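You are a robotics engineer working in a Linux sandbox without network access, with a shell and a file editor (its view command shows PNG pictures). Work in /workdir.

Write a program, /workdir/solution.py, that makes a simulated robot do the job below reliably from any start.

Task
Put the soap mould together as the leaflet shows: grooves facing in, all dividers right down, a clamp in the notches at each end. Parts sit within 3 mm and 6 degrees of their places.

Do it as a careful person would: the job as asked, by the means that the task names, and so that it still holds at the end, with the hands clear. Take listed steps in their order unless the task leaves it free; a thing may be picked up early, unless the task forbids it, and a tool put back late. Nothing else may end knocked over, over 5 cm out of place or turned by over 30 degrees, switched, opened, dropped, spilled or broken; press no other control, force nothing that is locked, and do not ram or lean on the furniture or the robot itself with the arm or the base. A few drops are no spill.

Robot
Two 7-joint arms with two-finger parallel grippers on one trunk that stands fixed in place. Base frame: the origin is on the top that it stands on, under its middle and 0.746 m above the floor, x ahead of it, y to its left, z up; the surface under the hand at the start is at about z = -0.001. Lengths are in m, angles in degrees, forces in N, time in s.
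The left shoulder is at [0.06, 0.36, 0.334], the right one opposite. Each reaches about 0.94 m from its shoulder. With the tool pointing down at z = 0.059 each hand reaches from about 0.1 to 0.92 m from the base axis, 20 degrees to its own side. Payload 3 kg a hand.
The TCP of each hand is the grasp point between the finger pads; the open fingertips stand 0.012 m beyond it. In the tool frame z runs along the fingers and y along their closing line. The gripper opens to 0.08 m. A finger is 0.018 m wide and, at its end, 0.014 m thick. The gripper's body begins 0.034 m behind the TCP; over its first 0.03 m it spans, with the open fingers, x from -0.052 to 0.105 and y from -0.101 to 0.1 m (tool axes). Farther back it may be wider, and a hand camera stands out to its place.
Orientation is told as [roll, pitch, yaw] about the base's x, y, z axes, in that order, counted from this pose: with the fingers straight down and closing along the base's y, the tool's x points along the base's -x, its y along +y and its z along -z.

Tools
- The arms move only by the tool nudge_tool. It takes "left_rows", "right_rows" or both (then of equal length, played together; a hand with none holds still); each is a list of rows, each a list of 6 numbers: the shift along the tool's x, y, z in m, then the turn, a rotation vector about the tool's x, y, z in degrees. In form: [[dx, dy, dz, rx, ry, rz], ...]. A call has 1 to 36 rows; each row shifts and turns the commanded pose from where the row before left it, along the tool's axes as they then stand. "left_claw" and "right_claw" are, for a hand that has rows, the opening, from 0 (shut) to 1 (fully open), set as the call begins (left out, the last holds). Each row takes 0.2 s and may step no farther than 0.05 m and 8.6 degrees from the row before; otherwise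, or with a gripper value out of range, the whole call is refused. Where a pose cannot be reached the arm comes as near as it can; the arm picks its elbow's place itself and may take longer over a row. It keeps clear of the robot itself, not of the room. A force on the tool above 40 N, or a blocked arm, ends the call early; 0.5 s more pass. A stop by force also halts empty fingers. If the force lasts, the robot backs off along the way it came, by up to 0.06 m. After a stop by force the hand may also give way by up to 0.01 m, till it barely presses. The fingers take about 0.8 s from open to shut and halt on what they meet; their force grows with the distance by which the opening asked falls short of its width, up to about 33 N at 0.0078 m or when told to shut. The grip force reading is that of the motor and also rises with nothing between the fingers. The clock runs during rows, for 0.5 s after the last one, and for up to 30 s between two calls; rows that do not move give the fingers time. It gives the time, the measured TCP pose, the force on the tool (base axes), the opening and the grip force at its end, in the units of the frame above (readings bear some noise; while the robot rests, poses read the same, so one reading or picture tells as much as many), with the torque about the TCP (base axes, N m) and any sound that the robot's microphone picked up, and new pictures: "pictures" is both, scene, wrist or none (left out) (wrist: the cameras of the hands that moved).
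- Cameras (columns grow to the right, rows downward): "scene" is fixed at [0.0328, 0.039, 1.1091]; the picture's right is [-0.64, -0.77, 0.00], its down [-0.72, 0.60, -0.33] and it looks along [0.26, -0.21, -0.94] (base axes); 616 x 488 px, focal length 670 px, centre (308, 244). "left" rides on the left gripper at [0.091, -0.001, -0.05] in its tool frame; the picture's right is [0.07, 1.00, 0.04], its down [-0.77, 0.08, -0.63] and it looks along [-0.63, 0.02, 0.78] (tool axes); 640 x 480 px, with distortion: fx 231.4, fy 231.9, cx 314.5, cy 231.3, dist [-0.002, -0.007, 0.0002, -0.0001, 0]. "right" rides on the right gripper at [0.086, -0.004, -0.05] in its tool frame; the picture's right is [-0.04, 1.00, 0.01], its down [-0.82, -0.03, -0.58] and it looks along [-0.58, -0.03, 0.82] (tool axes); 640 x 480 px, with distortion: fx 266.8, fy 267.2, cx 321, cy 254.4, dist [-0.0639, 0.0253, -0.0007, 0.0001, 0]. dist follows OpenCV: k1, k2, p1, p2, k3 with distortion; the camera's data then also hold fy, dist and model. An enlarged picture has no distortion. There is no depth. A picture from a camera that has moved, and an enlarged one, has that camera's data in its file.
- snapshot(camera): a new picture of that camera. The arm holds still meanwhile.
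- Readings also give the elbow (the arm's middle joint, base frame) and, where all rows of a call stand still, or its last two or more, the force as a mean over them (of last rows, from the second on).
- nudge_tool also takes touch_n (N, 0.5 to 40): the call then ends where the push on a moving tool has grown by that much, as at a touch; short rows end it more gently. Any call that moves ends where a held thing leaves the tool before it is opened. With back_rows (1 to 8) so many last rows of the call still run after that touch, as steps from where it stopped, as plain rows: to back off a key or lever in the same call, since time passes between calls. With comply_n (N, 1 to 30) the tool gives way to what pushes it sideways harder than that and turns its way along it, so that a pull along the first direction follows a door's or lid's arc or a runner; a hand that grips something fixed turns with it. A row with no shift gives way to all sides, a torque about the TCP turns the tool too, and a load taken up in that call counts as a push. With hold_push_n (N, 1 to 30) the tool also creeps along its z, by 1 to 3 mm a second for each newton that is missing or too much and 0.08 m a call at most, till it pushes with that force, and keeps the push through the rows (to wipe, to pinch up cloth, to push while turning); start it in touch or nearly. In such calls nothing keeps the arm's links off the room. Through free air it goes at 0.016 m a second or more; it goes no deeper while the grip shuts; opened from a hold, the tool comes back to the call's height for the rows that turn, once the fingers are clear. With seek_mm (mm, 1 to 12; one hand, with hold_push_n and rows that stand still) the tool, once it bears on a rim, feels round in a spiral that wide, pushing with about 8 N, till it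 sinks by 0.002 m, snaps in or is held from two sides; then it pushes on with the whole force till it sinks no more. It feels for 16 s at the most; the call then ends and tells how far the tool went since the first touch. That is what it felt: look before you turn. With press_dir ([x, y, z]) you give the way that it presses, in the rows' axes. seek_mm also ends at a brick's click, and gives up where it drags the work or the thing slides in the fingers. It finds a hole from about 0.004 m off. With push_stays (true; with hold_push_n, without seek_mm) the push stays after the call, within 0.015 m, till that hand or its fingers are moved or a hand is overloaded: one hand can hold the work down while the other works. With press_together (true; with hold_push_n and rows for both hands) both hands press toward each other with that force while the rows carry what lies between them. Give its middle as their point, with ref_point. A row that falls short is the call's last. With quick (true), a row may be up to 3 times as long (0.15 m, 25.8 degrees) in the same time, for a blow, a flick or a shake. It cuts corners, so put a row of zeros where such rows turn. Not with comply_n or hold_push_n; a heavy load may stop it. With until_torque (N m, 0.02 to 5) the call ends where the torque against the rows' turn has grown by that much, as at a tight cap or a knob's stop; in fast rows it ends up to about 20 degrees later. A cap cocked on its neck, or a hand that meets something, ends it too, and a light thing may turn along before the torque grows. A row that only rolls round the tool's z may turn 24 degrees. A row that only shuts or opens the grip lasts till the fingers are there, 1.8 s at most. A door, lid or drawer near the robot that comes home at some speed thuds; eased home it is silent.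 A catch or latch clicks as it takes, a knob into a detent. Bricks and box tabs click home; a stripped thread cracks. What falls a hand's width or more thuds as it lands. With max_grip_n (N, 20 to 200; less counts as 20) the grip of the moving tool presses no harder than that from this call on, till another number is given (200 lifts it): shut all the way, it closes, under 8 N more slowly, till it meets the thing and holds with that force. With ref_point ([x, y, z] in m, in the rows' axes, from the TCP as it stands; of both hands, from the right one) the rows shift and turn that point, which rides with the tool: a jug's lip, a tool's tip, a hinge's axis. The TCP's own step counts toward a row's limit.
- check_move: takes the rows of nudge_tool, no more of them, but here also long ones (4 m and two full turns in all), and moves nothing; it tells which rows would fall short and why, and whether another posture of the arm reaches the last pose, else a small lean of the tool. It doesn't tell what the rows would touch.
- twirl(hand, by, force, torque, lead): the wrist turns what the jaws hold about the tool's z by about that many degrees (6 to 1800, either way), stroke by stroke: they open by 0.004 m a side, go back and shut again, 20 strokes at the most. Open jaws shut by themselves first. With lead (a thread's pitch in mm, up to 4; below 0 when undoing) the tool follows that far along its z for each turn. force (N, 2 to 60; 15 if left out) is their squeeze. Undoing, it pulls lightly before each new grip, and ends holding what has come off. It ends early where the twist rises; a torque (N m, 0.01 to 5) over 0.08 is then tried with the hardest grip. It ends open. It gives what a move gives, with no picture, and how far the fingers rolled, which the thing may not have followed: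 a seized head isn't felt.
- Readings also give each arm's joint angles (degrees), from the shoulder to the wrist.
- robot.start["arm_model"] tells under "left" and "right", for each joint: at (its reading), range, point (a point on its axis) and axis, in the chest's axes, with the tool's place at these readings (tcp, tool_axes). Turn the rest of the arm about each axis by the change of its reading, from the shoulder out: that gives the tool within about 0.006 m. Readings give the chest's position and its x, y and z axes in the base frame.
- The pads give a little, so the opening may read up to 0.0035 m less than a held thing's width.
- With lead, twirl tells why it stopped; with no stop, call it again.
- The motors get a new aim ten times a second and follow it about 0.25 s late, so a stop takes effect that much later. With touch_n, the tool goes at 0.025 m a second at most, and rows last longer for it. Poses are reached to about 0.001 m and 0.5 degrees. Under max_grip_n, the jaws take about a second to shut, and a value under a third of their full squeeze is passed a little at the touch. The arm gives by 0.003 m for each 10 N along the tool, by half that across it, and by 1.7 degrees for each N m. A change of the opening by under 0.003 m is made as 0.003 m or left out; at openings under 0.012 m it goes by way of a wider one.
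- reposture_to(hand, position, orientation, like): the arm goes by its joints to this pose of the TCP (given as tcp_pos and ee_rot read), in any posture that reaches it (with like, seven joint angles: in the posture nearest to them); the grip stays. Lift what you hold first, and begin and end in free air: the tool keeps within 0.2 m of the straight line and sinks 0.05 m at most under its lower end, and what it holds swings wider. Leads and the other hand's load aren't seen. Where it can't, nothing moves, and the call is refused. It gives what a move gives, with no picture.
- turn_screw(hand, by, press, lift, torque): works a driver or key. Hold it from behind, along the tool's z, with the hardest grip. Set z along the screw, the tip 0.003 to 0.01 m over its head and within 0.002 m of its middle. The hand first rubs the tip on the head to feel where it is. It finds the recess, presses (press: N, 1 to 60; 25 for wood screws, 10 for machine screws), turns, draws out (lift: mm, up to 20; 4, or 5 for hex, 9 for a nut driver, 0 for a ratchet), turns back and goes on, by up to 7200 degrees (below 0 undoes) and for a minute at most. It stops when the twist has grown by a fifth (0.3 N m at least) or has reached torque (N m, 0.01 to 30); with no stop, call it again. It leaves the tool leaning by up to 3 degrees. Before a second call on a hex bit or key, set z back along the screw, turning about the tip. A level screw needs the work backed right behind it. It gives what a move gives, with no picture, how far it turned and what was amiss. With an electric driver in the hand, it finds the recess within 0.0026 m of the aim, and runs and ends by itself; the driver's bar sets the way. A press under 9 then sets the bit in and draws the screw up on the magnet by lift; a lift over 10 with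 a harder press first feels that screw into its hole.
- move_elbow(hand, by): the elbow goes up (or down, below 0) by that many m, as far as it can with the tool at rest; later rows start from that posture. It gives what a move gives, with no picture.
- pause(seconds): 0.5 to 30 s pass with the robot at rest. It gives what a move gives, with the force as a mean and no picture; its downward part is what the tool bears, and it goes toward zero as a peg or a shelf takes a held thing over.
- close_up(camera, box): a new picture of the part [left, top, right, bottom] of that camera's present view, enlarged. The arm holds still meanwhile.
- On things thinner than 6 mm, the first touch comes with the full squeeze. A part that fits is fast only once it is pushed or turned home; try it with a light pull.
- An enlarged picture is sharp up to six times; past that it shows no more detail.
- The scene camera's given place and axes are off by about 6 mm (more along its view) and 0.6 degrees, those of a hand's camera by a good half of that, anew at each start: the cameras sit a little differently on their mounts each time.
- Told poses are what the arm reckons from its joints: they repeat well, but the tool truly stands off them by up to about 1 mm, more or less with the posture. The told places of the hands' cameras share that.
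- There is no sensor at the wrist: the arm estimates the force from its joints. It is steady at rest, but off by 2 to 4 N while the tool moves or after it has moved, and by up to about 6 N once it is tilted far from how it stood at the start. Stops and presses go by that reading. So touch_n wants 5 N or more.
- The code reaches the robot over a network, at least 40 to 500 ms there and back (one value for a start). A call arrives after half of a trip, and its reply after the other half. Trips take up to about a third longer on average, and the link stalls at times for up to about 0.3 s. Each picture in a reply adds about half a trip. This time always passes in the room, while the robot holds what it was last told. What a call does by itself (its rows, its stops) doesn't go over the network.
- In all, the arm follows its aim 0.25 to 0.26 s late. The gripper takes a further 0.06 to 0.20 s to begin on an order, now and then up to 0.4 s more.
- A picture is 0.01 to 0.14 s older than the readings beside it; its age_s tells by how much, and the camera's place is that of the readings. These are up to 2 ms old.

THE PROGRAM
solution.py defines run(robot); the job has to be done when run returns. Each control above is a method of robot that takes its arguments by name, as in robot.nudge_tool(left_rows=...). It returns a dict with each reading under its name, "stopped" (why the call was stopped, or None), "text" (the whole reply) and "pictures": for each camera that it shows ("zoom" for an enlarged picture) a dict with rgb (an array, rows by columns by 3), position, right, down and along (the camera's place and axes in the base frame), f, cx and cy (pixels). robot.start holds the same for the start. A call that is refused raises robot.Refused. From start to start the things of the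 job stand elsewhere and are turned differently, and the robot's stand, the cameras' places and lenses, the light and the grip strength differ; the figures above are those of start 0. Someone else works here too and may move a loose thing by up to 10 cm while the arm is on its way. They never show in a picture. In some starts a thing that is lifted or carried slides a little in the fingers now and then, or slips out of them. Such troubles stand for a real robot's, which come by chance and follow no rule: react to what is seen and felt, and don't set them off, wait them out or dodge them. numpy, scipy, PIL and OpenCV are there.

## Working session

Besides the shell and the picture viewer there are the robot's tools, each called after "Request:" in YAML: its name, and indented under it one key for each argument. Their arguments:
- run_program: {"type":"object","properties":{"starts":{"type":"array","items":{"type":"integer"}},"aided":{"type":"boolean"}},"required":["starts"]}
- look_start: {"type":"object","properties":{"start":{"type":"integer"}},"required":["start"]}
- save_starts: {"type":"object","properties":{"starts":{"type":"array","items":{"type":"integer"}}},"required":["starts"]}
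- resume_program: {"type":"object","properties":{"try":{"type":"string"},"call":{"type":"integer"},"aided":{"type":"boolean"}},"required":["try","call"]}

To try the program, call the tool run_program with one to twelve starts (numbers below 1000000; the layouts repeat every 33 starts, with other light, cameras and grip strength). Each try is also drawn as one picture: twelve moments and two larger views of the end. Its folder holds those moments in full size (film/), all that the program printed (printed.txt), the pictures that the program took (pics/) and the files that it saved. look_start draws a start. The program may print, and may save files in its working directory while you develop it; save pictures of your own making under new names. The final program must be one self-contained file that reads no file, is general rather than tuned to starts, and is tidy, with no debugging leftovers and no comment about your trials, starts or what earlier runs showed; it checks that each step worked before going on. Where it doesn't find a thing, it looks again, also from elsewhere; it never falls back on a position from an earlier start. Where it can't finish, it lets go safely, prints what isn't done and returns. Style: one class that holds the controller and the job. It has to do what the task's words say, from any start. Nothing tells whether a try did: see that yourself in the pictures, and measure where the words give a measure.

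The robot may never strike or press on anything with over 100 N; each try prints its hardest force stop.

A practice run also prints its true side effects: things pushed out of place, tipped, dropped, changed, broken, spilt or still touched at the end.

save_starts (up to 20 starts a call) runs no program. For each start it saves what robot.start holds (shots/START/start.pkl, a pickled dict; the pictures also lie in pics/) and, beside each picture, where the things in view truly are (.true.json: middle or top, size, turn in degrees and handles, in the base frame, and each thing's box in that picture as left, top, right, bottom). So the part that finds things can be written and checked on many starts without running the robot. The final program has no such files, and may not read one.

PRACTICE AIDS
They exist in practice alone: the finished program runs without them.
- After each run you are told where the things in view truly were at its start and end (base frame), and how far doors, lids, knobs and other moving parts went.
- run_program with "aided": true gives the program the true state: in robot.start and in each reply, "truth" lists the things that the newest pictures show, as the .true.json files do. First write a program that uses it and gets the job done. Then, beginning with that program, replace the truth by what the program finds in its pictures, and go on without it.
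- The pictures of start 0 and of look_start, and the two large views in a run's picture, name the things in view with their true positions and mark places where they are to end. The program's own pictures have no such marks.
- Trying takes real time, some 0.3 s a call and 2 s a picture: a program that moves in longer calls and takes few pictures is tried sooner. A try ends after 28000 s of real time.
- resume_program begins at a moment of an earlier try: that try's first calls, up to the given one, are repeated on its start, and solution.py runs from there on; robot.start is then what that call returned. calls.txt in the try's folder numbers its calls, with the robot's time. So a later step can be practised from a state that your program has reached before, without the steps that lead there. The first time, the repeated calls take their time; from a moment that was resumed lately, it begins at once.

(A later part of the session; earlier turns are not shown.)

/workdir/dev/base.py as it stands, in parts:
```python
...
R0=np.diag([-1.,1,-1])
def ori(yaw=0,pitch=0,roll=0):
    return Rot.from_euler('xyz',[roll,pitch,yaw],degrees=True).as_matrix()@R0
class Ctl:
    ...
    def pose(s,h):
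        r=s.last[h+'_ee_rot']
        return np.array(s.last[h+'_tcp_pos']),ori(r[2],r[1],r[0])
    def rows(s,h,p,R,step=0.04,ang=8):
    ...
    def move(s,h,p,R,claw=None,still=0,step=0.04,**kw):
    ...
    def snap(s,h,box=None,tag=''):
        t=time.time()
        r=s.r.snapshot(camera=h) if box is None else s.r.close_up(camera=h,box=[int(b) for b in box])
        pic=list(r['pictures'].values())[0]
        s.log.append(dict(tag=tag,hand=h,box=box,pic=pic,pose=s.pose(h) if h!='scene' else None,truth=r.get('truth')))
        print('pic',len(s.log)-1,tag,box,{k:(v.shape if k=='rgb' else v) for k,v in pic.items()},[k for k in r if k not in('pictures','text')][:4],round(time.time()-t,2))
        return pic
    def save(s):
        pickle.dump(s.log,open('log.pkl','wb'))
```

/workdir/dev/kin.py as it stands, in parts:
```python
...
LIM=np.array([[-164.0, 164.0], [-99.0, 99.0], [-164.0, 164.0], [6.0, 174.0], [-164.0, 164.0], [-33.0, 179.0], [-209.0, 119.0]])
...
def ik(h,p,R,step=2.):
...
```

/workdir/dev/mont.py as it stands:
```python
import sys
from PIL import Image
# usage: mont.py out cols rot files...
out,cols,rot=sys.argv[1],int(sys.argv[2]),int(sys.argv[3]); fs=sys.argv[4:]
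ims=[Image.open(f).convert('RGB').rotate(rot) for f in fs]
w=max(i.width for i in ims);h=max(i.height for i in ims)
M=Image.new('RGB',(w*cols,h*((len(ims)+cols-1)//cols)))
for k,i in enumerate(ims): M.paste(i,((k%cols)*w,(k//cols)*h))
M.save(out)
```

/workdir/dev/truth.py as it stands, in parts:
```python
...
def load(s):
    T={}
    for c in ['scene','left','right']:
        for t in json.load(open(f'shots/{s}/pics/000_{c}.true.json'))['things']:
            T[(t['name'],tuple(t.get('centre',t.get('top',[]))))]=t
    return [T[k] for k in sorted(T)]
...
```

```bash
cd /workdir && cat >> dev/base.py <<'E'
    def rep(s,h,p,R,like=None):
        e=Rot.from_matrix(R@R0).as_euler('xyz',degrees=True)
        t=s.last['clock']
        try:
            kw={} if like is None else dict(like=[float(x) for x in like])
            s.last=s.r.reposture_to(hand=h,position=[float(x) for x in p],orientation=[float(x) for x in e],**kw)
        except s.r.Refused as ex:
            print('REFUSED',h,p,like,ex); return False
        s.cmd[h]=(np.array(p,float),R)
        q,Q=s.pose(h)
        print('rep',h,np.round(p,4),'err',np.round((q-p)*1000,1),np.round(np.degrees(Rot.from_matrix(Q@R.T).as_rotvec()),2),'like',None if like is None else np.round(like),'got',s.last[h+'_joint angles'],'dt',round(s.last['clock']-t,1),s.last['stopped'],s.last[h+'_ft_force'])
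        return True
    def check(s,h,p,R):
        print('check',h,p,s.r.check_move(**{h+'_rows':s.rows(h,p,R,0.01)})['text'])
def best(h,p,R,flip):
    q=ik(h,np.array(p),R,1)
    q=q[(np.abs(q[:,4])>120)==flip]
    m=np.minimum(q-LIM[:,0],LIM[:,1]-q).min(1)
    c=-np.minimum(m,15)*3+np.abs(q[:,2])*0.1
    return q[c.argmin()]
E
cat dev/kin.py dev/base.py > solution.py; cat >> solution.py <<'E'
def run(robot):
    c=Ctl(robot)
    c.move('left',[0.53,0.0,0.40],ori(0))
    c.move('left',[0.45,0.36,0.40],ori(0))
    h='right'
    p=[0.25,-0.35,0.15];R=ori(-8)
    c.rep(h,p,R,best(h,p,R,True))
    print(c.last['text'])
    c.snap('scene')
    c.move(h,p,R,still=3)
    c.check(h,[0.10,-0.35,0.15],R)
    c.check(h,[0.25,-0.35,0.03],R)
    c.move(h,[0.25,-0.35,0.08],R,step=0.02)
    c.check(h,[0.10,-0.35,0.08],R)
    c.check(h,[0.10,-0.35,0.02],R)
    for i in range(3): c.move(h,[0.25,-0.35,0.08],R,still=1)
    c.move(h,[0.251,-0.35,0.08],R)
    c.move(h,[0.251,-0.349,0.08],R)
    c.move(h,[0.2505,-0.3495,0.08],R)
    c.snap('right')
    c.snap('scene')
    c.move(h,[0.25,-0.35,0.15],R,step=0.02)
    R=ori(172)
    c.rep(h,p,R,best(h,p,R,True))
    c.move(h,[0.25,-0.35,0.08],R,step=0.02)
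    c.check(h,[0.10,-0.35,0.08],R)
    c.move(h,[0.22,-0.35,0.08],R,step=0.02)
    c.snap('right')
    c.move(h,[0.25,-0.35,0.15],R,step=0.02)
    c.check(h,[0.26,0.02,0.15],R) if 0 else None
    c.move(h,[0.26,-0.15,0.15],R,step=0.02)
    c.move(h,[0.26,0.02,0.15],R,step=0.02)
    print(c.last['text'])
    p=[0.26,0.02,0.15];R=ori(85)
    c.rep(h,p,R,best(h,p,R,False))
    for i in range(3): c.move(h,p,R,still=1)
    q=ik(h,np.array(p),R,1); q=q[np.argmin(np.abs(q[:,2]-50)+np.abs(q[:,0]))]
    c.rep(h,p,R,q)
    c.move(h,[0.26,0.02,0.08],R,step=0.01)
    c.move(h,[0.26,0.02,0.08],R,still=20)
    c.move(h,[0.26,0.02,0.15],R,step=0.01)
    c.snap('scene')
    c.check('left',[0.3,0.1,0.25],ori(0))
    c.rep('left',[0.26,0.15,0.15],ori(-85))
    c.save()
E
```

```text
(no output)
```

Request:
run_program:
  starts: [13]
  aided: true

```text
start 13: the program ran to its end; ended at 53 s after 38 calls; force stops 0; side effects: none; picture: runs/005_start13/film.png
truly, at the start (base frame, m): soap mould base middle [0.266, 0.016, 0.009], turned -5.0 degrees; long wall middle [0.339, 0.232, 0.024], turned 82.0 degrees; end wall middle [0.247, -0.217, 0.02], turned -8.0 degrees; mould clamp middle [0.222, -0.405, 0.014], turned 98.0 degrees; long wall middle [0.294, 0.238, 0.024], turned -98.0 degrees; end wall middle [0.241, -0.253, 0.02], turned 172.0 degrees; mould clamp middle [0.214, -0.509, 0.009], turned 131.0 degrees; long divider middle [0.39, 0.215, 0.025], turned -98.0 degrees; cross divider middle [0.237, -0.288, 0.025], turned -8.0 degrees; cross divider middle [0.232, -0.32, 0.025], turned -8.0 degrees; cross divider middle [0.227, -0.353, 0.025], turned -8.0 degrees; mould leaflet middle [0.528, -0.087, 0.124], turned -99.0 degrees; mould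 parts board middle [0.298, -0.052, 0.002], turned -98.0 degrees; carboy pump middle [0.911, -0.187, 0.253], slid to -0.0 (shut 0.0, open 0.03)
truly, at the end (base frame, m): soap mould base middle [0.266, 0.016, 0.009], turned -5.0 degrees; long wall middle [0.339, 0.232, 0.024], turned 82.0 degrees; mould clamp middle [0.222, -0.405, 0.014], turned 98.0 degrees; long wall middle [0.294, 0.238, 0.024], turned -98.0 degrees; mould clamp middle [0.214, -0.509, 0.009], turned 131.0 degrees; long divider middle [0.39, 0.215, 0.025], turned -98.0 degrees; cross divider middle [0.237, -0.288, 0.025], turned -8.0 degrees; cross divider middle [0.232, -0.32, 0.025], turned -8.0 degrees; cross divider middle [0.227, -0.353, 0.025], turned -8.0 degrees; mould parts board middle [0.298, -0.052, 0.002], turned -98.0 degrees; mould leaflet middle [0.528, -0.087, 0.124], turned -99.0 degrees
truly, parts that move: carboy pump slides from 0 (shut) to 30 (open) mm: -0 at the start, -0 to -0 on the way, -0 at the end
th: 0.08
right_grasp_force: 0.0
right_joint angles: [111.3, -8.3, -71.8, 150.0, 164.8, -32.8, 60.6]
right_elbow: [0.1399, -0.3501, 0.6499]
right hand out of reach, approached as far as the arm can: row 3 (row 3: joint 5, 6 at its end (1 is at the shoulder); short by 0.019 m and 0.0 degrees)
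right joints allow a turn about the tool's z of: [50.0, -270.0]
chest position: [0.0002, 0.0, 0.3342]
chest axes: [[1.0, 0.0, 0.0], [0.0, 1.0, 0.0], [0.0, 0.0, 1.0]]
rep right [0.26 0.02 0.15] err [-0.2  0.  -0.1] [-0.11 -0.09  0.3 ] like [ 38.  -0.  24. 151.   0.  30. -23.] got [73.3, -0.4, -11.1, 150.9, -0.5, 29.5, -22.7] dt 4.6 None [1.2, 0.0, -0.1]
move right [0.26 0.02 0.15] err [-0.1  0.3 -0.3] [-0.11 -0.09  0.2 ] F [1.1, -0.1, -0.3] w 0.08 None [73.3, -0.3, -11.1, 150.8, -0.4, 29.5, -22.7] t 36.3
move right [0.26 0.02 0.15] err [-0.1  0.3 -0.3] [-0.11 -0.09  0.2 ] F [1.1, 0.0, -0.3] w 0.08 None [73.3, -0.3, -11.1, 150.8, -0.4, 29.5, -22.7] t 37.3
move right [0.26 0.02 0.15] err [-0.1  0.3 -0.3] [-0.11 -0.09  0.2 ] F [1.1, -0.1, -0.3] w 0.08 None [73.3, -0.3, -11.1, 150.8, -0.4, 29.5, -22.7] t 38.3
rep right [0.26 0.02 0.15] err [-0.3  0.3 -0.4] [-0.11 -0.09  0.3 ] like [ -4.  -1.  67. 151.   2.  30. -24.] got [32.3, -0.3, 30.1, 150.8, 0.1, 29.5, -23.0] dt 3.0 None [0.4, 0.0, -0.9]
move right [0.26 0.02 0.08] err [-0.1 -0.3 -0.3] [-0.11 -0.09  0.2 ] F [0.3, -0.8, 0.2] w 0.08 None [35.0, 13.1, 24.0, 150.0, -16.9, 18.8, -10.7] t 43.3
move right [0.26 0.02 0.08] err [-0.2 -0.4 -0.1] [-0.01 -0.1   0.3 ] F [0.4, -0.9, 0.2] w 0.08 None [34.9, 13.0, 24.1, 150.0, -16.9, 18.8, -10.8] t 48.1
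move right [0.26 0.02 0.15] err [-0.6 -0.8 -0.1] [-0.01 -0.1   0.2 ] F [0.9, 0.2, 0.3] w 0.08 None [31.5, -0.6, 30.8, 151.0, 0.4, 29.5, -23.2] t 50.1
pic 4  None {'position': array([-0.0239,  0.0801,  1.0675]), 'right': array([-0.5485, -0.8362,  0.    ]), 'down': array([-0.7909,  0.5188, -0.3245]), 'along': array([ 0.2713, -0.178 , -0.9459]), 'f': 613.1, 'cx': 308.0, 'cy': 244.0, 'age_s': 0.079, 'rgb': (488, 616, 3)} ['stopped', 'taken', 'truth'] 0.52
check left [0.3, 0.1, 0.25] left hand would fall short: row 30, 31, 32, 33, 34 (row 30: the arm would meet the other arm; short by 0.006 m and 0.0 degrees; no clear posture reaches the last pose from here; it does with the tool turned by [0.0, 30.0, 0.0] degrees about the base axes)
rep left [0.26 0.15 0.15] err [-0.2 -0.4  0.2] [-0.07 -0.31 -0.2 ] like None got [82.7, -30.9, -48.8, 173.3, -42.0, 35.5, -10.9] dt 2.9 None [1.4, -1.6, -1.4]
```

```bash
cd /workdir && d=$(ls -d runs/* | tail -1); echo $d; grep -v '^pic' $d/printed.txt | cut -c1-700
```

```text
runs/005_start13
move left [0.53 0.   0.4 ] err [ 0.1  0.3 -0.5] [-0.1  0.   0. ] F [-0.1, -0.3, -1.9] w 0.08 None [32.5, 5.5, 5.2, 101.6, -0.5, 72.8, 37.8] t 1.0
move left [0.45 0.36 0.4 ] err [-0.7  0.4 -0.3] [-0.3 -0.1 -0. ] F [-1.6, -0.1, -1.8] w 0.08 None [17.2, -31.7, -14.6, 138.6, -7.7, 72.2, 7.0] t 3.6
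rep right [ 0.25 -0.35  0.15] err [-0.6  0.3 -0.4] [ 0.07 -0.21 -0.1 ] like [  53.  -14.  -42.  163.  160.  -29. -142.] got [55.2, -15.3, -43.1, 163.9, 158.2, -29.0, -139.5] dt 4.5 None [1.9, -1.0, 0.5]
clock: 8.1
left_tcp_pos: [0.4493, 0.3602, 0.3998]
left_ee_rot: [-0.1, -0.1, 0.0]
left_ft_force: [-1.2, 0.0, -0.7]
left_torque: [-0.05, -0.17, -0.04]
left_gripper_width: 0.08
left_grasp_force: 0.0
left_joint angles: [17.1, -31.7, -14.5, 138.6, -7.9, 72.3, 7.1]
left_elbow: [-0.027, 0.409, 0.6449]
right_tcp_pos: [0.2494, -0.3497, 0.1496]
right_ee_rot: [0.1, -0.2, -8.1]
right_ft_force: [1.9, -1.0, 0.5]
right_torque: [0.11, 0.26, -0.03]
right_gripper_width: 0.08
right_grasp_force: 0.0
right_joint angles: [55.2, -15.3, -43.1, 163.9, 158.2, -29.0, -139.5]
right_elbow: [0.0919, -0.4132, 0.6549]
chest position: [0.0002, 0.0, 0.3342]
chest axes: [[1.0, 0.0, 0.0], [0.0, 1.0, 0.0], [0.0, 0.0, 1.0]]
move right [ 0.25 -0.35  0.15] err [-0.3  0.3 -0.4] [ 0.07 -0.21 -0.1 ] F [1.9, -1.0, 0.5] w 0.08 None [55.3, -15.3, -43.1, 163.8, 158.2, -28.9, -139.5] t 9.7
check right [0.1, -0.35, 0.15] right hand would fall short: row 1, 2, 3, 4, 5, 6, 7, 8, 9, 10, 11, 12, 13, 14, 15 (row 1: the arm would meet the robot's body; short by 0.008 m and 0.0 degrees; no clear posture reaches the last pose from here)
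check right [0.25, -0.35, 0.03] right hand would fall short: row 5, 6, 7, 8, 9, 10, 11, 12 (row 5: the arm would meet the robot's body; short by 0.01 m and 0.0 degrees; no clear posture reaches the last pose from here; it does with the tool turned by [2.0, 15.0, 0.0] degrees about the base axes)
move right [ 0.25 -0.35  0.08] err [ 0.2 -0.2 30.4] [-0.01 -0.1  -0.1 ] F [-0.2, 0.1, -0.1] w 0.08 None [76.2, -5.9, -66.7, 163.2, 163.8, -19.8, -147.0] t 11.2
check right [0.1, -0.35, 0.08] right hand would fall short: row 1, 2, 3, 4, 5, 6, 7, 8, 9, 10, 11, 12, 13, 14, 15 (row 1: the arm would meet the robot's body; short by 0.008 m and 0.0 degrees; no clear posture reaches the last pose from here)
check right [0.1, -0.35, 0.02] right hand would fall short: row 1, 2, 3, 4, 5, 6, 7, 8, 9, 10, 11, 12, 13, 14, 15, 16, 17 (row 1: the arm would meet the robot's body; short by 0.008 m and 0.0 degrees; no clear posture reaches the last pose from here)
move right [ 0.25 -0.35  0.08] err [ 0.1 -0.3 30.5] [-0.01 -0.1  -0.1 ] F [-0.2, 0.2, -0.1] w 0.08 None [76.1, -5.9, -66.6, 163.2, 163.7, -19.9, -147.0] t 12.4
move right [ 0.25 -0.35  0.08] err [ 0.1 -0.3 30.5] [-0.01 -0.1  -0.1 ] F [-0.2, 0.3, -0.1] w 0.08 None [76.1, -5.9, -66.6, 163.2, 163.8, -19.9, -147.0] t 13.4
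move right [ 0.25 -0.35  0.08] err [ 0.1 -0.3 30.5] [-0.01 -0.1  -0.1 ] F [-0.2, 0.2, -0.1] w 0.08 None [76.1, -5.9, -66.6, 163.2, 163.8, -19.9, -147.0] t 14.4
move right [ 0.251 -0.35   0.08 ] err [-0.1 -0.7 30.6] [-0.01 -0.1  -0.2 ] F [-0.3, 0.5, -0.2] w 0.08 None [76.6, -5.8, -67.5, 163.0, 164.0, -19.9, -147.5] t 15.2
move right [ 0.251 -0.349  0.08 ] err [ 0.2 -0.6 30.7] [ 0.08 -0.11 -0.2 ] F [0.2, -0.2, -0.6] w 0.08 None [79.6, -6.7, -69.4, 163.2, 161.5, -20.1, -144.1] t 16.1
move right [ 0.2505 -0.3495  0.08  ] err [ 0.9 -0.1 30.7] [-0.01 -0.1  -0.1 ] F [0.3, -0.2, -0.6] w 0.08 None [79.6, -6.6, -69.3, 163.1, 161.6, -20.0, -144.1] t 16.9
move right [ 0.25 -0.35  0.15] err [ 0.2 -0.2 20.6] [-0.13 -0.18 -0.  ] F [1.2, 1.1, 0.0] w 0.08 None [41.2, -16.9, -30.8, 162.7, 163.8, -32.8, -146.8] t 18.8
rep right [ 0.25 -0.35  0.15] err [-0.1 -0.5 -0.1] [ 0.21  0.07 -0.  ] like [ 53. -14. -42. 163. 160. -29.  38.] got [50.7, -14.0, -40.3, 163.2, 161.5, -28.8, 35.6] dt 5.1 None [-0.1, -1.0, -0.4]
move right [ 0.25 -0.35  0.08] err [ 0.4 -0.2 31. ] [ 0.21  0.07 -0.  ] F [-0.2, 0.1, -0.7] w 0.08 None [75.7, -5.8, -67.0, 162.9, 164.8, -20.0, 31.1] t 25.1
check right [0.1, -0.35, 0.08] right hand would fall short: row 1, 2, 3, 4, 5, 6, 7, 8, 9, 10, 11, 12, 13, 14, 15 (row 1: the arm would meet the robot's body; short by 0.008 m and 0.0 degrees; no clear posture reaches the last pose from here)
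move right [ 0.22 -0.35  0.08] err [27.4  0.  30.6] [ 0.21  0.07 -0.  ] F [0.4, 0.0, -0.6] w 0.08 None [74.0, -6.3, -64.7, 163.6, 163.7, -19.9, 32.9] t 26.0
move right [ 0.25 -0.35  0.15] err [23.8 -0.8 20.3] [-0.06 -0.4   0.1 ] F [0.5, -0.8, -0.9] w 0.08 None [48.5, -13.8, -39.3, 158.6, 163.6, -32.8, 31.8] t 27.6
move right [ 0.26 -0.15  0.15] err [  18.5 -100.5   18.3] [ 0.2  -0.74 -0.1 ] F [-0.5, 0.1, 0.0] w 0.08 None [88.1, -10.1, -55.5, 153.3, 164.1, -32.7, 54.5] t 29.5
move right [0.26 0.02 0.15] err [  17.6 -233.5   15.9] [ 0.2  -0.74 -0.1 ] F [-0.2, -1.2, -0.4] w 0.08 None [111.3, -8.3, -71.8, 150.0, 164.8, -32.8, 60.6] t 30.7
clock: 30.7
left_tcp_pos: [0.4492, 0.3603, 0.3998]
left_ee_rot: [-0.1, -0.1, 0.0]
left_ft_force: [-0.5, -1.4, -1.5]
left_torque: [0.09, -0.1, -0.04]
left_gripper_width: 0.08
left_grasp_force: 0.0
left_joint angles: [17.1, -31.7, -14.5, 138.6, -7.9, 72.3, 7.1]
left_elbow: [-0.0281, 0.409, 0.645]
right_tcp_pos: [0.2776, -0.2135, 0.1659]
right_ee_rot: [-0.3, 0.7, 171.9]
right_ft_force: [-0.2, -1.2, -0.4]
right_torque: [0.02, -0.08, -0.11]
right_gripper_width: 0.08
right_grasp_force: 0.0
right_joint angles: [111.3, -8.3, -71.8, 150.0, 164.8, -32.8, 60.6]
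right_elbow: [0.1399, -0.3501, 0.6499]
right hand out of reach, approached as far as the arm can: row 3 (row 3: joint 5, 6 at its end (1 is at the shoulder); short by 0.019 m and 0.0 degrees)
right joints allow a turn about the tool's z of: [50.0, -270.0]
chest position: [0.0002, 0.0, 0.3342]
chest axes: [[1.0, 0.0, 0.0], [0.0, 1.0, 0.0], [0.0, 0.0, 1.0]]
rep right [0.26 0.02 0.15] err [-0.2  0.  -0.1] [-0.11 -0.09  0.3 ] like [ 38.  -0.  24. 151.   0.  30. -23.] got [73.3, -0.4, -11.1, 150.9, -0.5, 29.5, -22.7] dt 4.6 None [1.2, 0.0, -0.1]
move right [0.26 0.02 0.15] err [-0.1  0.3 -0.3] [-0.11 -0.09  0.2 ] F [1.1, -0.1, -0.3] w 0.08 None [73.3, -0.3, -11.1, 150.8, -0.4, 29.5, -22.7] t 36.3
move right [0.26 0.02 0.15] err [-0.1  0.3 -0.3] [-0.11 -0.09  0.2 ] F [1.1, 0.0, -0.3] w 0.08 None [73.3, -0.3, -11.1, 150.8, -0.4, 29.5, -22.7] t 37.3
move right [0.26 0.02 0.15] err [-0.1  0.3 -0.3] [-0.11 -0.09  0.2 ] F [1.1, -0.1, -0.3] w 0.08 None [73.3, -0.3, -11.1, 150.8, -0.4, 29.5, -22.7] t 38.3
rep right [0.26 0.02 0.15] err [-0.3  0.3 -0.4] [-0.11 -0.09  0.3 ] like [ -4.  -1.  67. 151.   2.  30. -24.] got [32.3, -0.3, 30.1, 150.8, 0.1, 29.5, -23.0] dt 3.0 None [0.4, 0.0, -0.9]
move right [0.26 0.02 0.08] err [-0.1 -0.3 -0.3] [-0.11 -0.09  0.2 ] F [0.3, -0.8, 0.2] w 0.08 None [35.0, 13.1, 24.0, 150.0, -16.9, 18.8, -10.7] t 43.3
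move right [0.26 0.02 0.08] err [-0.2 -0.4 -0.1] [-0.01 -0.1   0.3 ] F [0.4, -0.9, 0.2] w 0.08 None [34.9, 13.0, 24.1, 150.0, -16.9, 18.8, -10.8] t 48.1
move right [0.26 0.02 0.15] err [-0.6 -0.8 -0.1] [-0.01 -0.1   0.2 ] F [0.9, 0.2, 0.3] w 0.08 None [31.5, -0.6, 30.8, 151.0, 0.4, 29.5, -23.2] t 50.1
check left [0.3, 0.1, 0.25] left hand would fall short: row 30, 31, 32, 33, 34 (row 30: the arm would meet the other arm; short by 0.006 m and 0.0 degrees; no clear posture reaches the last pose from here; it does with the tool turned by [0.0, 30.0, 0.0] degrees about the base axes)
rep left [0.26 0.15 0.15] err [-0.2 -0.4  0.2] [-0.07 -0.31 -0.2 ] like None got [82.7, -30.9, -48.8, 173.3, -42.0, 35.5, -10.9] dt 2.9 None [1.4, -1.6, -1.4]
```

```bash
cd /workdir && cat dev/kin.py dev/base.py > solution.py; cat >> solution.py <<'E'
def run(robot):
    c=Ctl(robot)
    c.move('left',[0.53,0.0,0.40],ori(0))
    c.move('left',[0.45,0.36,0.40],ori(0))
    h='right'
    c.move(h,[0.38,-0.36,0.2],ori(0))
    def probe(p,R):
        p0,Ra=c.cmd[h]
        row=[float(x) for x in np.r_[Ra.T@(np.array(p)-p0),np.degrees(Rot.from_matrix(Ra.T@R).as_rotvec())]]
        return robot.check_move(right_rows=[row])['text']
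    t=time.time()
    for yaw in (0,90,175):
      for tilt in (0,10,20,30):
        for r in (0.15,0.17,0.19,0.21,0.23,0.25,0.27):
            R=Rot.from_euler('y',tilt,degrees=True).as_matrix()@ori(yaw)
            print(yaw,tilt,r,probe([0.06+r,-0.36,0.04],R))
    print(time.time()-t)
E
```

```text
(no output)
```

Request:
run_program:
  starts: [13]
  aided: true

```text
start 13: the program ran to its end; ended at 15 s after 87 calls; force stops 0; side effects: none; picture: runs/006_start13/film.png
truly, at the start (base frame, m): soap mould base middle [0.266, 0.016, 0.009], turned -5.0 degrees; long wall middle [0.339, 0.232, 0.024], turned 82.0 degrees; end wall middle [0.247, -0.217, 0.02], turned -8.0 degrees; mould clamp middle [0.222, -0.405, 0.014], turned 98.0 degrees; long wall middle [0.294, 0.238, 0.024], turned -98.0 degrees; end wall middle [0.241, -0.253, 0.02], turned 172.0 degrees; mould clamp middle [0.214, -0.509, 0.009], turned 131.0 degrees; long divider middle [0.39, 0.215, 0.025], turned -98.0 degrees; cross divider middle [0.237, -0.288, 0.025], turned -8.0 degrees; cross divider middle [0.232, -0.32, 0.025], turned -8.0 degrees; cross divider middle [0.227, -0.353, 0.025], turned -8.0 degrees; mould leaflet middle [0.528, -0.087, 0.124], turned -99.0 degrees; mould parts board middle [0.298, -0.052, 0.002], turned -98.0 degrees; carboy pump middle [0.911, -0.187, 0.253], slid to -0.0 (shut 0.0, open 0.03)
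truly, at the end (base frame, m): soap mould base middle [0.266, 0.016, 0.009], turned -5.0 degrees; long wall middle [0.339, 0.232, 0.024], turned 82.0 degrees; end wall middle [0.247, -0.217, 0.02], turned -8.0 degrees; mould clamp middle [0.222, -0.405, 0.014], turned 98.0 degrees; long wall middle [0.294, 0.238, 0.024], turned -98.0 degrees; end wall middle [0.241, -0.253, 0.02], turned 172.0 degrees; mould clamp middle [0.214, -0.509, 0.009], turned 131.0 degrees; long divider middle [0.39, 0.215, 0.025], turned -98.0 degrees; cross divider middle [0.237, -0.288, 0.025], turned -8.0 degrees; cross divider middle [0.232, -0.32, 0.025], turned -8.0 degrees; cross divider middle [0.227, -0.353, 0.025], turned -8.0 degrees; mould leaflet middle [0.528, -0.087, 0.124], turned -99.0 degrees; mould parts board middle [0.298, -0.052, 0.002], turned -98.0 degrees
truly, parts that move: carboy pump slides from 0 (shut) to 30 (open) mm: -0 at the start, -0 to -0 on the way, -0 at the end
nd would fall short: row 1 (row 1: the arm would meet the robot's body; short by 0.117 m and 100.0 degrees; another posture of the arm reaches the last pose)
175 0 0.21 right hand would fall short: row 1 (row 1: the arm would meet the robot's body; short by 0.089 m and 81.0 degrees; another posture of the arm reaches the last pose)
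175 0 0.23 right hand would fall short: row 1 (row 1: joint 4, 7 at its end (1 is at the shoulder); short by 0.021 m and 20.0 degrees; another posture of the arm reaches the last pose)
175 0 0.25 right hand would fall short: row 1 (row 1: joint 3, 4, 7 at its end (1 is at the shoulder); short by 0.011 m and 9.0 degrees; another posture of the arm reaches the last pose)
175 0 0.27 right hand would fall short: row 1 (row 1: joint 3, 7 at its end (1 is at the shoulder); short by 0.007 m and 6.0 degrees; another posture of the arm reaches the last pose)
175 10 0.15 right hand would fall short: row 1 (row 1: the arm would meet the robot's body; short by 0.139 m and 104.0 degrees; another posture of the arm reaches the last pose)
175 10 0.17 right hand would fall short: row 1 (row 1: the arm would meet the robot's body; short by 0.108 m and 86.0 degrees; another posture of the arm reaches the last pose)
175 10 0.19 right hand would fall short: row 1 (row 1: the arm would meet the robot's body; short by 0.061 m and 52.0 degrees; another posture of the arm reaches the last pose)
175 10 0.21 right hand would fall short: row 1 (row 1: joint 4, 7 at its end (1 is at the shoulder); short by 0.013 m and 11.0 degrees; another posture of the arm reaches the last pose)
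175 10 0.23 every row is in reach
175 10 0.25 every row is in reach
175 10 0.27 every row is in reach
175 20 0.15 right hand would fall short: row 1 (row 1: the arm would meet the robot's body; short by 0.065 m and 49.0 degrees; another posture of the arm reaches the last pose)
175 20 0.17 right hand would fall short: row 1 (row 1: joint 4, 7 at its end (1 is at the shoulder); short by 0.016 m and 12.0 degrees; another posture of the arm reaches the last pose)
175 20 0.19 every row is in reach
175 20 0.21 every row is in reach
175 20 0.23 every row is in reach
175 20 0.25 every row is in reach
175 20 0.27 every row is in reach
175 30 0.15 every row is in reach
175 30 0.17 every row is in reach
175 30 0.19 every row is in reach
175 30 0.21 every row is in reach
175 30 0.23 every row is in reach
175 30 0.25 every row is in reach
175 30 0.27 every row is in reach
13.500370740890503
```

```bash
cd /workdir && d=$(ls -d runs/* | tail -1); echo $d; grep -v '^pic' $d/printed.txt | sed 's/right hand would fall short: row 1 (row 1://; s/the arm would meet the robot.s body/BODY/; s/no clear posture reaches the last pose from here/NO/; s/it does with the tool turned by//; s/degrees about the base axes//; s/(1 is at the shoulder)//; s/ and 0.0 degrees//'| cut -c1-160; python3 dev/mont.py dev/a.png 3 0 runs/005_start13/pics/*scene.png
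```

```text
runs/006_start13
move left [0.53 0.   0.4 ] err [0.  0.5 0.4] [-0.1  0.   0. ] F [-0.5, 0.2, -2.4] w 0.08 None [32.5, 5.4, 5.2, 101.6, -0.5, 72.9, 37.8] t 1.0
move left [0.45 0.36 0.4 ] err [-0.5  0.5 -0.2] [-0.3 -0.1 -0. ] F [-1.4, -0.2, -1.6] w 0.08 None [17.1, -31.6, -14.6, 138.6, -7.7, 72.3, 6.9] t 3.6
move right [ 0.38 -0.36  0.2 ] err [-0.2 -0.1 -0.8] [-0.2  0.2  0. ] F [-0.9, 0.2, -0.4] w 0.08 None [-8.9, -28.0, 10.7, 168.4, 7.6, 39.7, -5.3] t 5.2
0 0 0.15  BODY; short by 0.159 m; NO)
0 0 0.17  BODY; short by 0.14 m; NO;  [0.0, 30.0, 0.0] )
0 0 0.19  BODY; short by 0.119 m; NO;  [0.0, 15.0, 0.0] )
0 0 0.21  BODY; short by 0.09 m; NO;  [-15.0, 0.0, 0.0] )
0 0 0.23 every row is in reach
0 0 0.25 every row is in reach
0 0 0.27 every row is in reach
0 10 0.15  BODY; short by 0.14 m and 6.0 degrees; NO;  [0.0, 30.0, 0.0] )
0 10 0.17  BODY; short by 0.115 m and 5.0 degrees; NO;  [-21.0, 21.0, 4.0] )
0 10 0.19  BODY; short by 0.077 m and 4.0 degrees; NO;  [-10.0, 11.0, 2.0] )
0 10 0.21 every row is in reach
0 10 0.23 every row is in reach
0 10 0.25 every row is in reach
0 10 0.27 every row is in reach
0 20 0.15  BODY; short by 0.104 m and 9.0 degrees; NO;  [-20.0, 21.0, 7.0] )
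0 20 0.17  BODY; short by 0.018 m and 2.0 degrees; NO;  [-10.0, 11.0, 4.0] )
0 20 0.19 every row is in reach
0 20 0.21 every row is in reach
0 20 0.23 every row is in reach
0 20 0.25 every row is in reach
0 20 0.27 every row is in reach
0 30 0.15  BODY; short by 0.02 m and 3.0 degrees; NO;  [-9.0, 11.0, 5.0] )
0 30 0.17 every row is in reach
0 30 0.19 every row is in reach
0 30 0.21 every row is in reach
0 30 0.23 every row is in reach
0 30 0.25 every row is in reach
0 30 0.27 every row is in reach
90 0 0.15  BODY; short by 0.159 m and 61.0 degrees; NO)
90 0 0.17  BODY; short by 0.14 m and 57.0 degrees; NO;  [0.0, 30.0, 0.0] )
90 0 0.19  BODY; short by 0.117 m and 51.0 degrees; NO;  [0.0, 15.0, 0.0] )
90 0 0.21  BODY; short by 0.09 m and 42.0 degrees; another posture of the arm reaches the last pose)
90 0 0.23 every row is in reach
90 0 0.25 every row is in reach
90 0 0.27 every row is in reach
90 10 0.15  BODY; short by 0.14 m and 54.0 degrees; NO)
90 10 0.17  BODY; short by 0.113 m and 46.0 degrees; NO;  [-21.0, 21.0, 4.0] )
90 10 0.19  BODY; short by 0.073 m and 33.0 degrees; NO;  [-10.0, 11.0, 2.0] )
90 10 0.21 every row is in reach
90 10 0.23 every row is in reach
90 10 0.25 every row is in reach
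90 10 0.27 every row is in reach
90 20 0.15  BODY; short by 0.095 m and 37.0 degrees; NO;  [0.0, 30.0, 0.0] )
90 20 0.17  BODY; short by 0.019 m and 8.0 degrees; NO;  [-10.0, 11.0, 4.0] )
90 20 0.19 every row is in reach
90 20 0.21 every row is in reach
90 20 0.23 every row is in reach
90 20 0.25 every row is in reach
90 20 0.27 every row is in reach
90 30 0.15  BODY; short by 0.03 m and 13.0 degrees; NO;  [0.0, 15.0, 0.0] )
90 30 0.17 every row is in reach
90 30 0.19 every row is in reach
90 30 0.21 every row is in reach
90 30 0.23 every row is in reach
90 30 0.25 every row is in reach
90 30 0.27 every row is in reach
175 0 0.15  BODY; short by 0.159 m and 119.0 degrees; NO;  [-10.0, 11.0, 0.0] )
175 0 0.17  BODY; short by 0.139 m and 111.0 degrees; another posture of the arm reaches the last pose)
175 0 0.19  BODY; short by 0.117 m and 100.0 degrees; another posture of the arm reaches the last pose)
175 0 0.21  BODY; short by 0.089 m and 81.0 degrees; another posture of the arm reaches the last pose)
175 0 0.23  joint 4, 7 at its end ; short by 0.021 m and 20.0 degrees; another posture of the arm reaches the last pose)
175 0 0.25  joint 3, 4, 7 at its end ; short by 0.011 m and 9.0 degrees; another posture of the arm reaches the last pose)
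175 0 0.27  joint 3, 7 at its end ; short by 0.007 m and 6.0 degrees; another posture of the arm reaches the last pose)
175 10 0.15  BODY; short by 0.139 m and 104.0 degrees; another posture of the arm reaches the last pose)
175 10 0.17  BODY; short by 0.108 m and 86.0 degrees; another posture of the arm reaches the last pose)
175 10 0.19  BODY; short by 0.061 m and 52.0 degrees; another posture of the arm reaches the last pose)
175 10 0.21  joint 4, 7 at its end ; short by 0.013 m and 11.0 degrees; another posture of the arm reaches the last pose)
175 10 0.23 every row is in reach
175 10 0.25 every row is in reach
175 10 0.27 every row is in reach
175 20 0.15  BODY; short by 0.065 m and 49.0 degrees; another posture of the arm reaches the last pose)
175 20 0.17  joint 4, 7 at its end ; short by 0.016 m and 12.0 degrees; another posture of the arm reaches the last pose)
175 20 0.19 every row is in reach
175 20 0.21 every row is in reach
175 20 0.23 every row is in reach
175 20 0.25 every row is in reach
175 20 0.27 every row is in reach
175 30 0.15 every row is in reach
175 30 0.17 every row is in reach
175 30 0.19 every row is in reach
175 30 0.21 every row is in reach
175 30 0.23 every row is in reach
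175 30 0.25 every row is in reach
175 30 0.27 every row is in reach
13.500370740890503
```

View /workdir/dev/a.png

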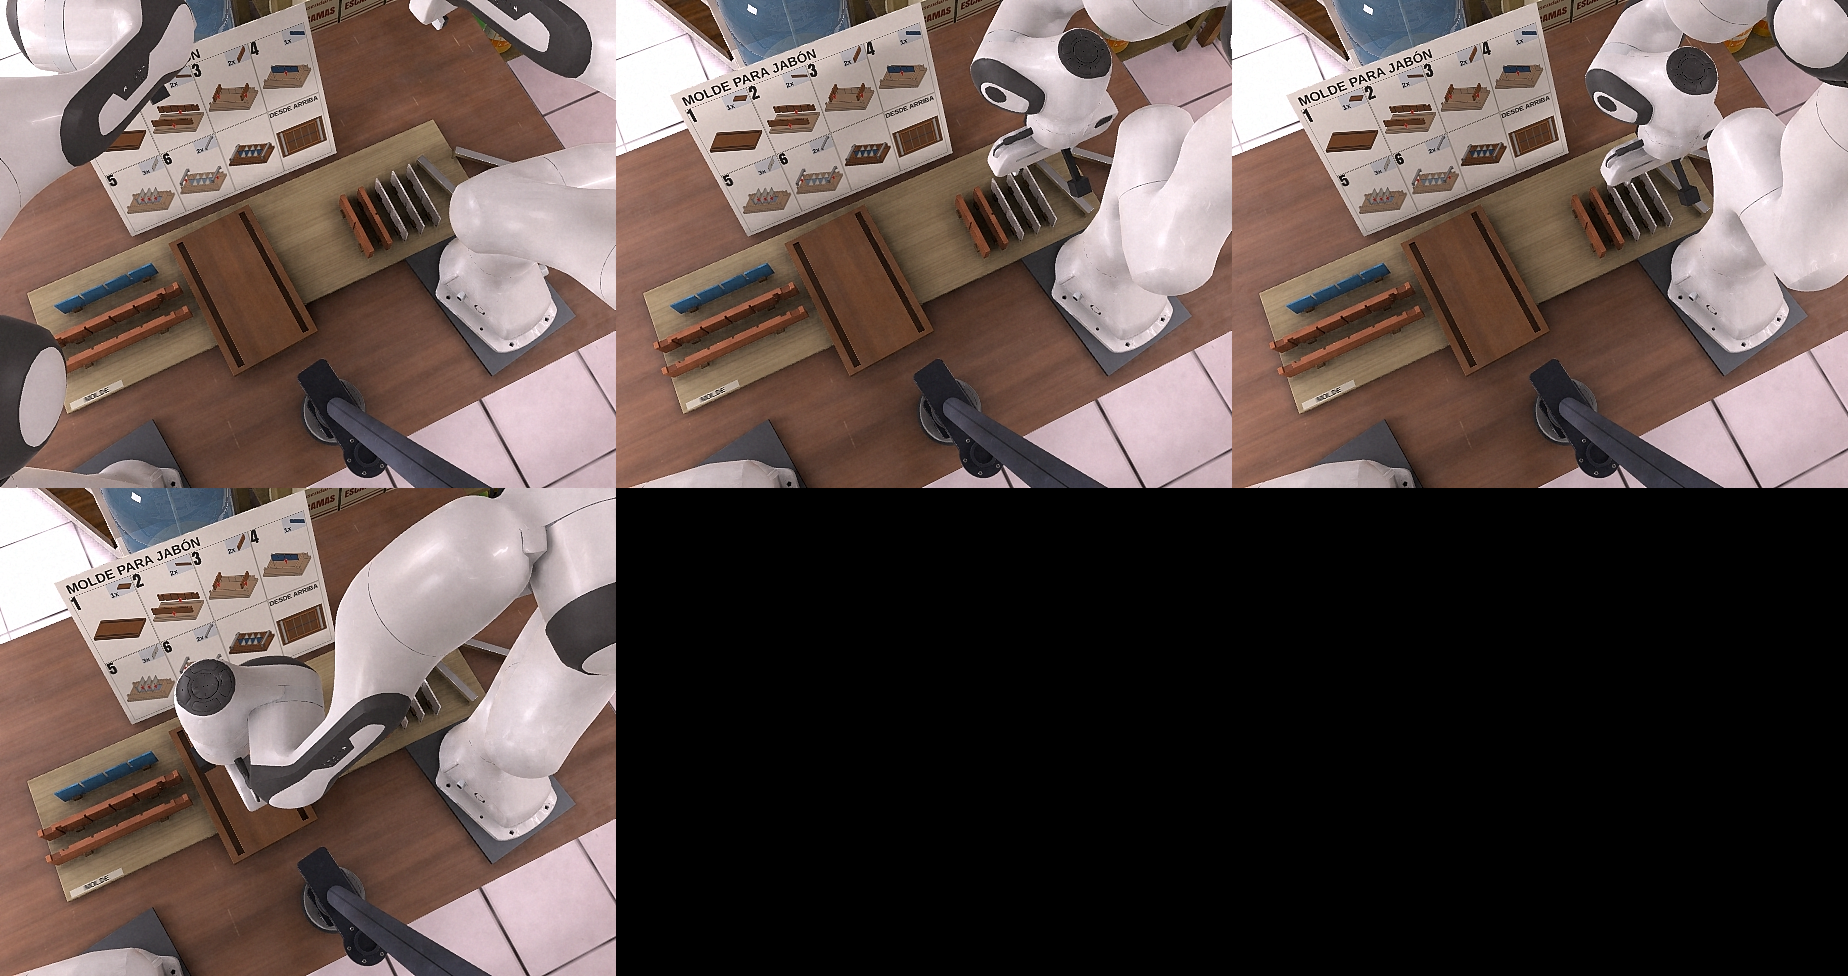

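```bash
cd /workdir && cat >> dev/base.py <<'E'
def mount(c,h):
    p=c.r.start['pictures'][h]; r=c.r.start[h+'_ee_rot']; R=ori(r[2],r[1],r[0])
    return R.T@(p['position']-c.r.start[h+'_tcp_pos']),R.T@np.array([p['right'],p['down'],p['along']]).T,p
def zoom(c,h,X,width,tag=''):
    import cv2
    t,M,p=mount(c,h); P,R=c.pose(h)
    x=(R@M).T@(np.array(X)-P-R@t)
    K=np.array([[p['f'],0,p['cx']],[0,p['fy'],p['cy']],[0,0,1]])
    uv=cv2.projectPoints(x[None],np.zeros(3),np.zeros(3),K,p['dist'])[0].ravel()
    w=min(max(width/x[2]*p['f'],108),640)/2;hh=w*.75
    u=np.clip(uv[0],w,640-w);v=np.clip(uv[1],hh,480-hh)
    return c.snap(h,[u-w,v-hh,u+w,v+hh],tag)
def local(o,yaw,x,y,z):
    a=np.radians(yaw);return np.array([o[0]+x*np.cos(a)-y*np.sin(a),o[1]+x*np.sin(a)+y*np.cos(a),z])
def camat(c,h,X,R):
    t,M,p=mount(c,h); c.move(h,np.array(X)-R@t,R,still=3)
E
sed -i "s/print('pic',len(s.log)-1.*/print('pic',len(s.log)-1,tag,box)/" dev/base.py
cat dev/kin.py dev/base.py > solution.py; cat >> solution.py <<'E'
def run(robot):
    c=Ctl(robot)
    h='left'
    c.move(h,[0.45,-0.09,0.36],ori(13))
    c.move(h,[0.44,-0.24,0.20],ori(13,-10))
    c.snap(h,None,'leaf')
    zoom(c,h,local([0.572,-0.093],-77,0.15,-0.065,0.06),0.11,'leaftop')
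    zoom(c,h,local([0.572,-0.093],-77,0.05,-0.065,0.06),0.11,'leafiso')
    B=[0.329,-0.147]
    for x,y in ((0.11,-0.065),(0.11,0.03),(-0.11,0.03),(-0.11,-0.065)):
        camat(c,h,local(B,-75,x,y-0.03,0.16),ori(15,0 if y>0 else 15))
        c.snap(h,None,'base')
        for yy in(-0.067,0.067):
            zoom(c,h,local(B,-75,np.sign(x)*0.12,yy,0.027),0.07,'base')
    W=[0.276,0.145]
    for x in (0.1,0.0,-0.1):
        camat(c,h,local(W,-77,x,0.0,0.165),ori(13,20))
        c.snap(h,None,'wall')
        zoom(c,h,local(W,-77,x*1.05,0,0.056),0.065,'wall')
        zoom(c,h,local(W,-77,x*0.7+0.01,0.055,0.04),0.08,'div')
    c.move(h,[0.36,0.25,0.25],ori(0))
    h='right'
    E=[0.367,-0.366]
    c.move(h,[0.42,-0.40,0.15],ori(13,20))
    camat(c,h,local(E,13,0,0,0.165),ori(13,20))
    c.snap(h,None,'end')
    for x in(-0.05,0,0.05): zoom(c,h,local(E,13,x,-0.015,0.05),0.06,'end')
    X=[0.392,-0.469]
    camat(c,h,local(X,13,0,-0.07,0.14),ori(103,0))
    c.snap(h,None,'x')
    zoom(c,h,local(X,13,0,0,0.03),0.15,'x')
    zoom(c,h,local(X,13,0,0,0.02),0.05,'x')
    C=[0.375,-0.602]
    camat(c,h,local(C,66,-0.12,0,0.11),ori(66,-10))
    camat(c,h,local(C,66,-0.15,0,0.07),ori(66,-10))
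    c.snap(h,None,'c')
    zoom(c,h,local(C,66,0,0,0.01),0.2,'c')
    for y in(-0.065,0.065): zoom(c,h,local(C,66,0,y,0.01),0.05,'c')
    c.move(h,c.cmd[h][0]+[0,0,0.03],c.cmd[h][1],claw=0.3,still=4)
    c.snap(h,None,'finger')
    zoom(c,h,c.cmd[h][0],0.08,'finger')
    c.move(h,c.cmd[h][0],c.cmd[h][1],claw=0.0,still=4)
    zoom(c,h,c.cmd[h][0],0.08,'finger')
    c.save()
E
```

```text
(no output)
```

Request:
run_program:
  starts: [2]
  aided: true

```text
start 2: the program ran to its end; ended at 50 s after 55 calls; force stops 0; side effects: none; picture: runs/007_start2/film.png
truly, at the start (base frame, m): soap mould base middle [0.329, -0.147, 0.017], turned -75.0 degrees; long wall middle [0.276, 0.145, 0.032], turned 103.0 degrees; end wall middle [0.358, -0.328, 0.028], turned 13.0 degrees; mould clamp middle [0.428, -0.508, 0.021], turned 98.0 degrees; long wall middle [0.228, 0.134, 0.032], turned -77.0 degrees; end wall middle [0.367, -0.366, 0.028], turned -167.0 degrees; mould clamp middle [0.375, -0.602, 0.01], turned 66.0 degrees; long divider middle [0.331, 0.148, 0.032], turned -77.0 degrees; cross divider middle [0.375, -0.401, 0.032], turned 13.0 degrees; cross divider middle [0.383, -0.435, 0.032], turned 13.0 degrees; cross divider middle [0.392, -0.469, 0.032], turned 13.0 degrees; mould leaflet middle [0.572, -0.093, 0.129], turned -77.0 degrees; carboy pump middle [0.968, -0.051, 0.259], slid to -0.0 (shut 0.0, open 0.03); mould parts board middle [0.345, -0.147, 0.008], turned -77.0 degrees
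truly, at the end (base frame, m): soap mould base middle [0.329, -0.147, 0.017], turned -75.0 degrees; long wall middle [0.276, 0.145, 0.032], turned 103.0 degrees; end wall middle [0.358, -0.328, 0.028], turned 13.0 degrees; mould clamp middle [0.428, -0.508, 0.021], turned 98.0 degrees; long wall middle [0.228, 0.134, 0.032], turned -77.0 degrees; end wall middle [0.367, -0.366, 0.028], turned -167.0 degrees; mould clamp middle [0.375, -0.602, 0.01], turned 66.0 degrees; long divider middle [0.331, 0.148, 0.032], turned -77.0 degrees; cross divider middle [0.375, -0.401, 0.032], turned 13.0 degrees; cross divider middle [0.383, -0.435, 0.032], turned 13.0 degrees; cross divider middle [0.392, -0.469, 0.032], turned 13.0 degrees; mould leaflet middle [0.572, -0.093, 0.129], turned -77.0 degrees
truly, parts that move: carboy pump slides from 0 (shut) to 30 (open) mm: -0 at the start, -0 to -0 on the way, -0 at the end
 -0.02  0.23] F [0.9, -0.9, 0.7] w 0.08 None [26.2, -2.5, -30.5, 149.5, -9.1, 52.1, -10.4] t 30.9
move right [ 0.4314 -0.3529  0.0873] err [0.  0.2 0.1] [-0.07 -0.12  0.13] F [-1.1, -1.0, 0.6] w 0.08 None [28.9, 10.2, -25.5, 147.9, 1.2, 42.6, -11.1] t 32.7
pic 24 end None
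pic 25 end [np.float64(159.6884159590563), np.float64(0.0), np.float64(316.65403965530925), np.float64(117.72421777218969)]
pic 26 end [np.float64(184.16274388065392), np.float64(115.35508211661106), np.float64(318.4533956462723), np.float64(216.07307094082483)]
pic 27 end [np.float64(203.93898876426144), np.float64(223.37115856599866), np.float64(321.27892430281645), np.float64(311.3761102199149)]
move right [ 0.3896 -0.4508  0.0895] err [ 0.4 -0.5  0. ] [-0.07 -0.12  0.1 ] F [-1.1, 0.8, -1.3] w 0.08 None [13.9, 0.1, -29.4, 166.3, 0.0, 13.5, -118.6] t 37.9
pic 28 x None
pic 29 x [np.float64(149.87326272416675), np.float64(115.03794590699863), np.float64(428.9869958228764), np.float64(324.37324573103086)]
pic 30 x [np.float64(234.71360777410376), np.float64(169.7530926917289), np.float64(342.71360777410376), np.float64(250.7530926917289)]
move right [ 0.3667 -0.6249  0.0756] err [ 0.7 -0.1  0. ] [ 0.14 -0.17 -0.02] F [-1.3, 0.3, -0.2] w 0.08 None [-2.5, 13.8, -35.6, 149.8, 41.8, 27.5, -142.2] t 41.3
move right [ 0.3545 -0.6523  0.0356] err [0.9 0.2 0. ] [ 0.14 -0.17 -0.02] F [-0.6, 0.2, -0.4] w 0.08 None [-10.5, 23.1, -29.8, 144.9, 52.3, 27.1, -154.0] t 43.1
pic 31 c None
pic 32 c [np.float64(138.20109716806644), np.float64(209.25636744937788), np.float64(458.1950671204239), np.float64(449.251844913646)]
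pic 33 c [np.float64(140.4333600324904), np.float64(297.3667942944193), np.float64(248.4333600324904), np.float64(378.3667942944193)]
pic 34 c [np.float64(343.25443927579954), np.float64(278.35611061949487), np.float64(451.25443927579954), np.float64(359.35611061949487)]
move right [ 0.3545 -0.6523  0.0656] err [-0.1 -0.1 -0.5] [ 0.18 -0.08 -0.  ] F [0.0, -0.1, -0.9] w 0.0238 None [-7.3, 17.4, -34.5, 147.1, 44.1, 28.7, -147.7] t 46.2
pic 35 finger None
pic 36 finger [np.float64(190.0796458077894), np.float64(263.8645649348638), np.float64(396.4297056373402), np.float64(418.62710980702684)]
move right [ 0.3545 -0.6523  0.0656] err [-0.  -0.1 -0.5] [ 0.18 -0.08 -0.  ] F [-0.3, -0.2, -1.0] w 0.0 None [-7.3, 17.4, -34.5, 147.1, 44.1, 28.7, -147.7] t 49.3
pic 37 finger [np.float64(190.2803863992305), np.float64(263.78588903979653), np.float64(396.6846570924342), np.float64(418.5890920596993)]
```

```bash
cd /workdir && cat > dev/lm.py <<'E'
import sys,pickle,glob
from PIL import Image,ImageDraw
d=sorted(glob.glob('runs/'+sys.argv[1]+'*'))[-1]
L=pickle.load(open(d+'/log.pkl','rb'))
out,cols=sys.argv[2],int(sys.argv[3]); ids=[int(a) for a in sys.argv[4:]]
M=Image.new('RGB',(640*cols,480*((len(ids)+cols-1)//cols)))
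for k,i in enumerate(ids):
    im=Image.fromarray(L[i]['pic']['rgb']).rotate(180); ImageDraw.Draw(im).text((5,5),f"{i} {L[i]['tag']}",fill='yellow'); M.paste(im,((k%cols)*640,(k//cols)*480))
M.save(out)
E
python3 dev/lm.py 007 dev/a.png 3 1 2 4 5 16 17 19 20 22; python3 dev/lm.py 007 dev/b.png 3 25 26 29 30 32 33 34 36 37
```

```text
(no output)
```

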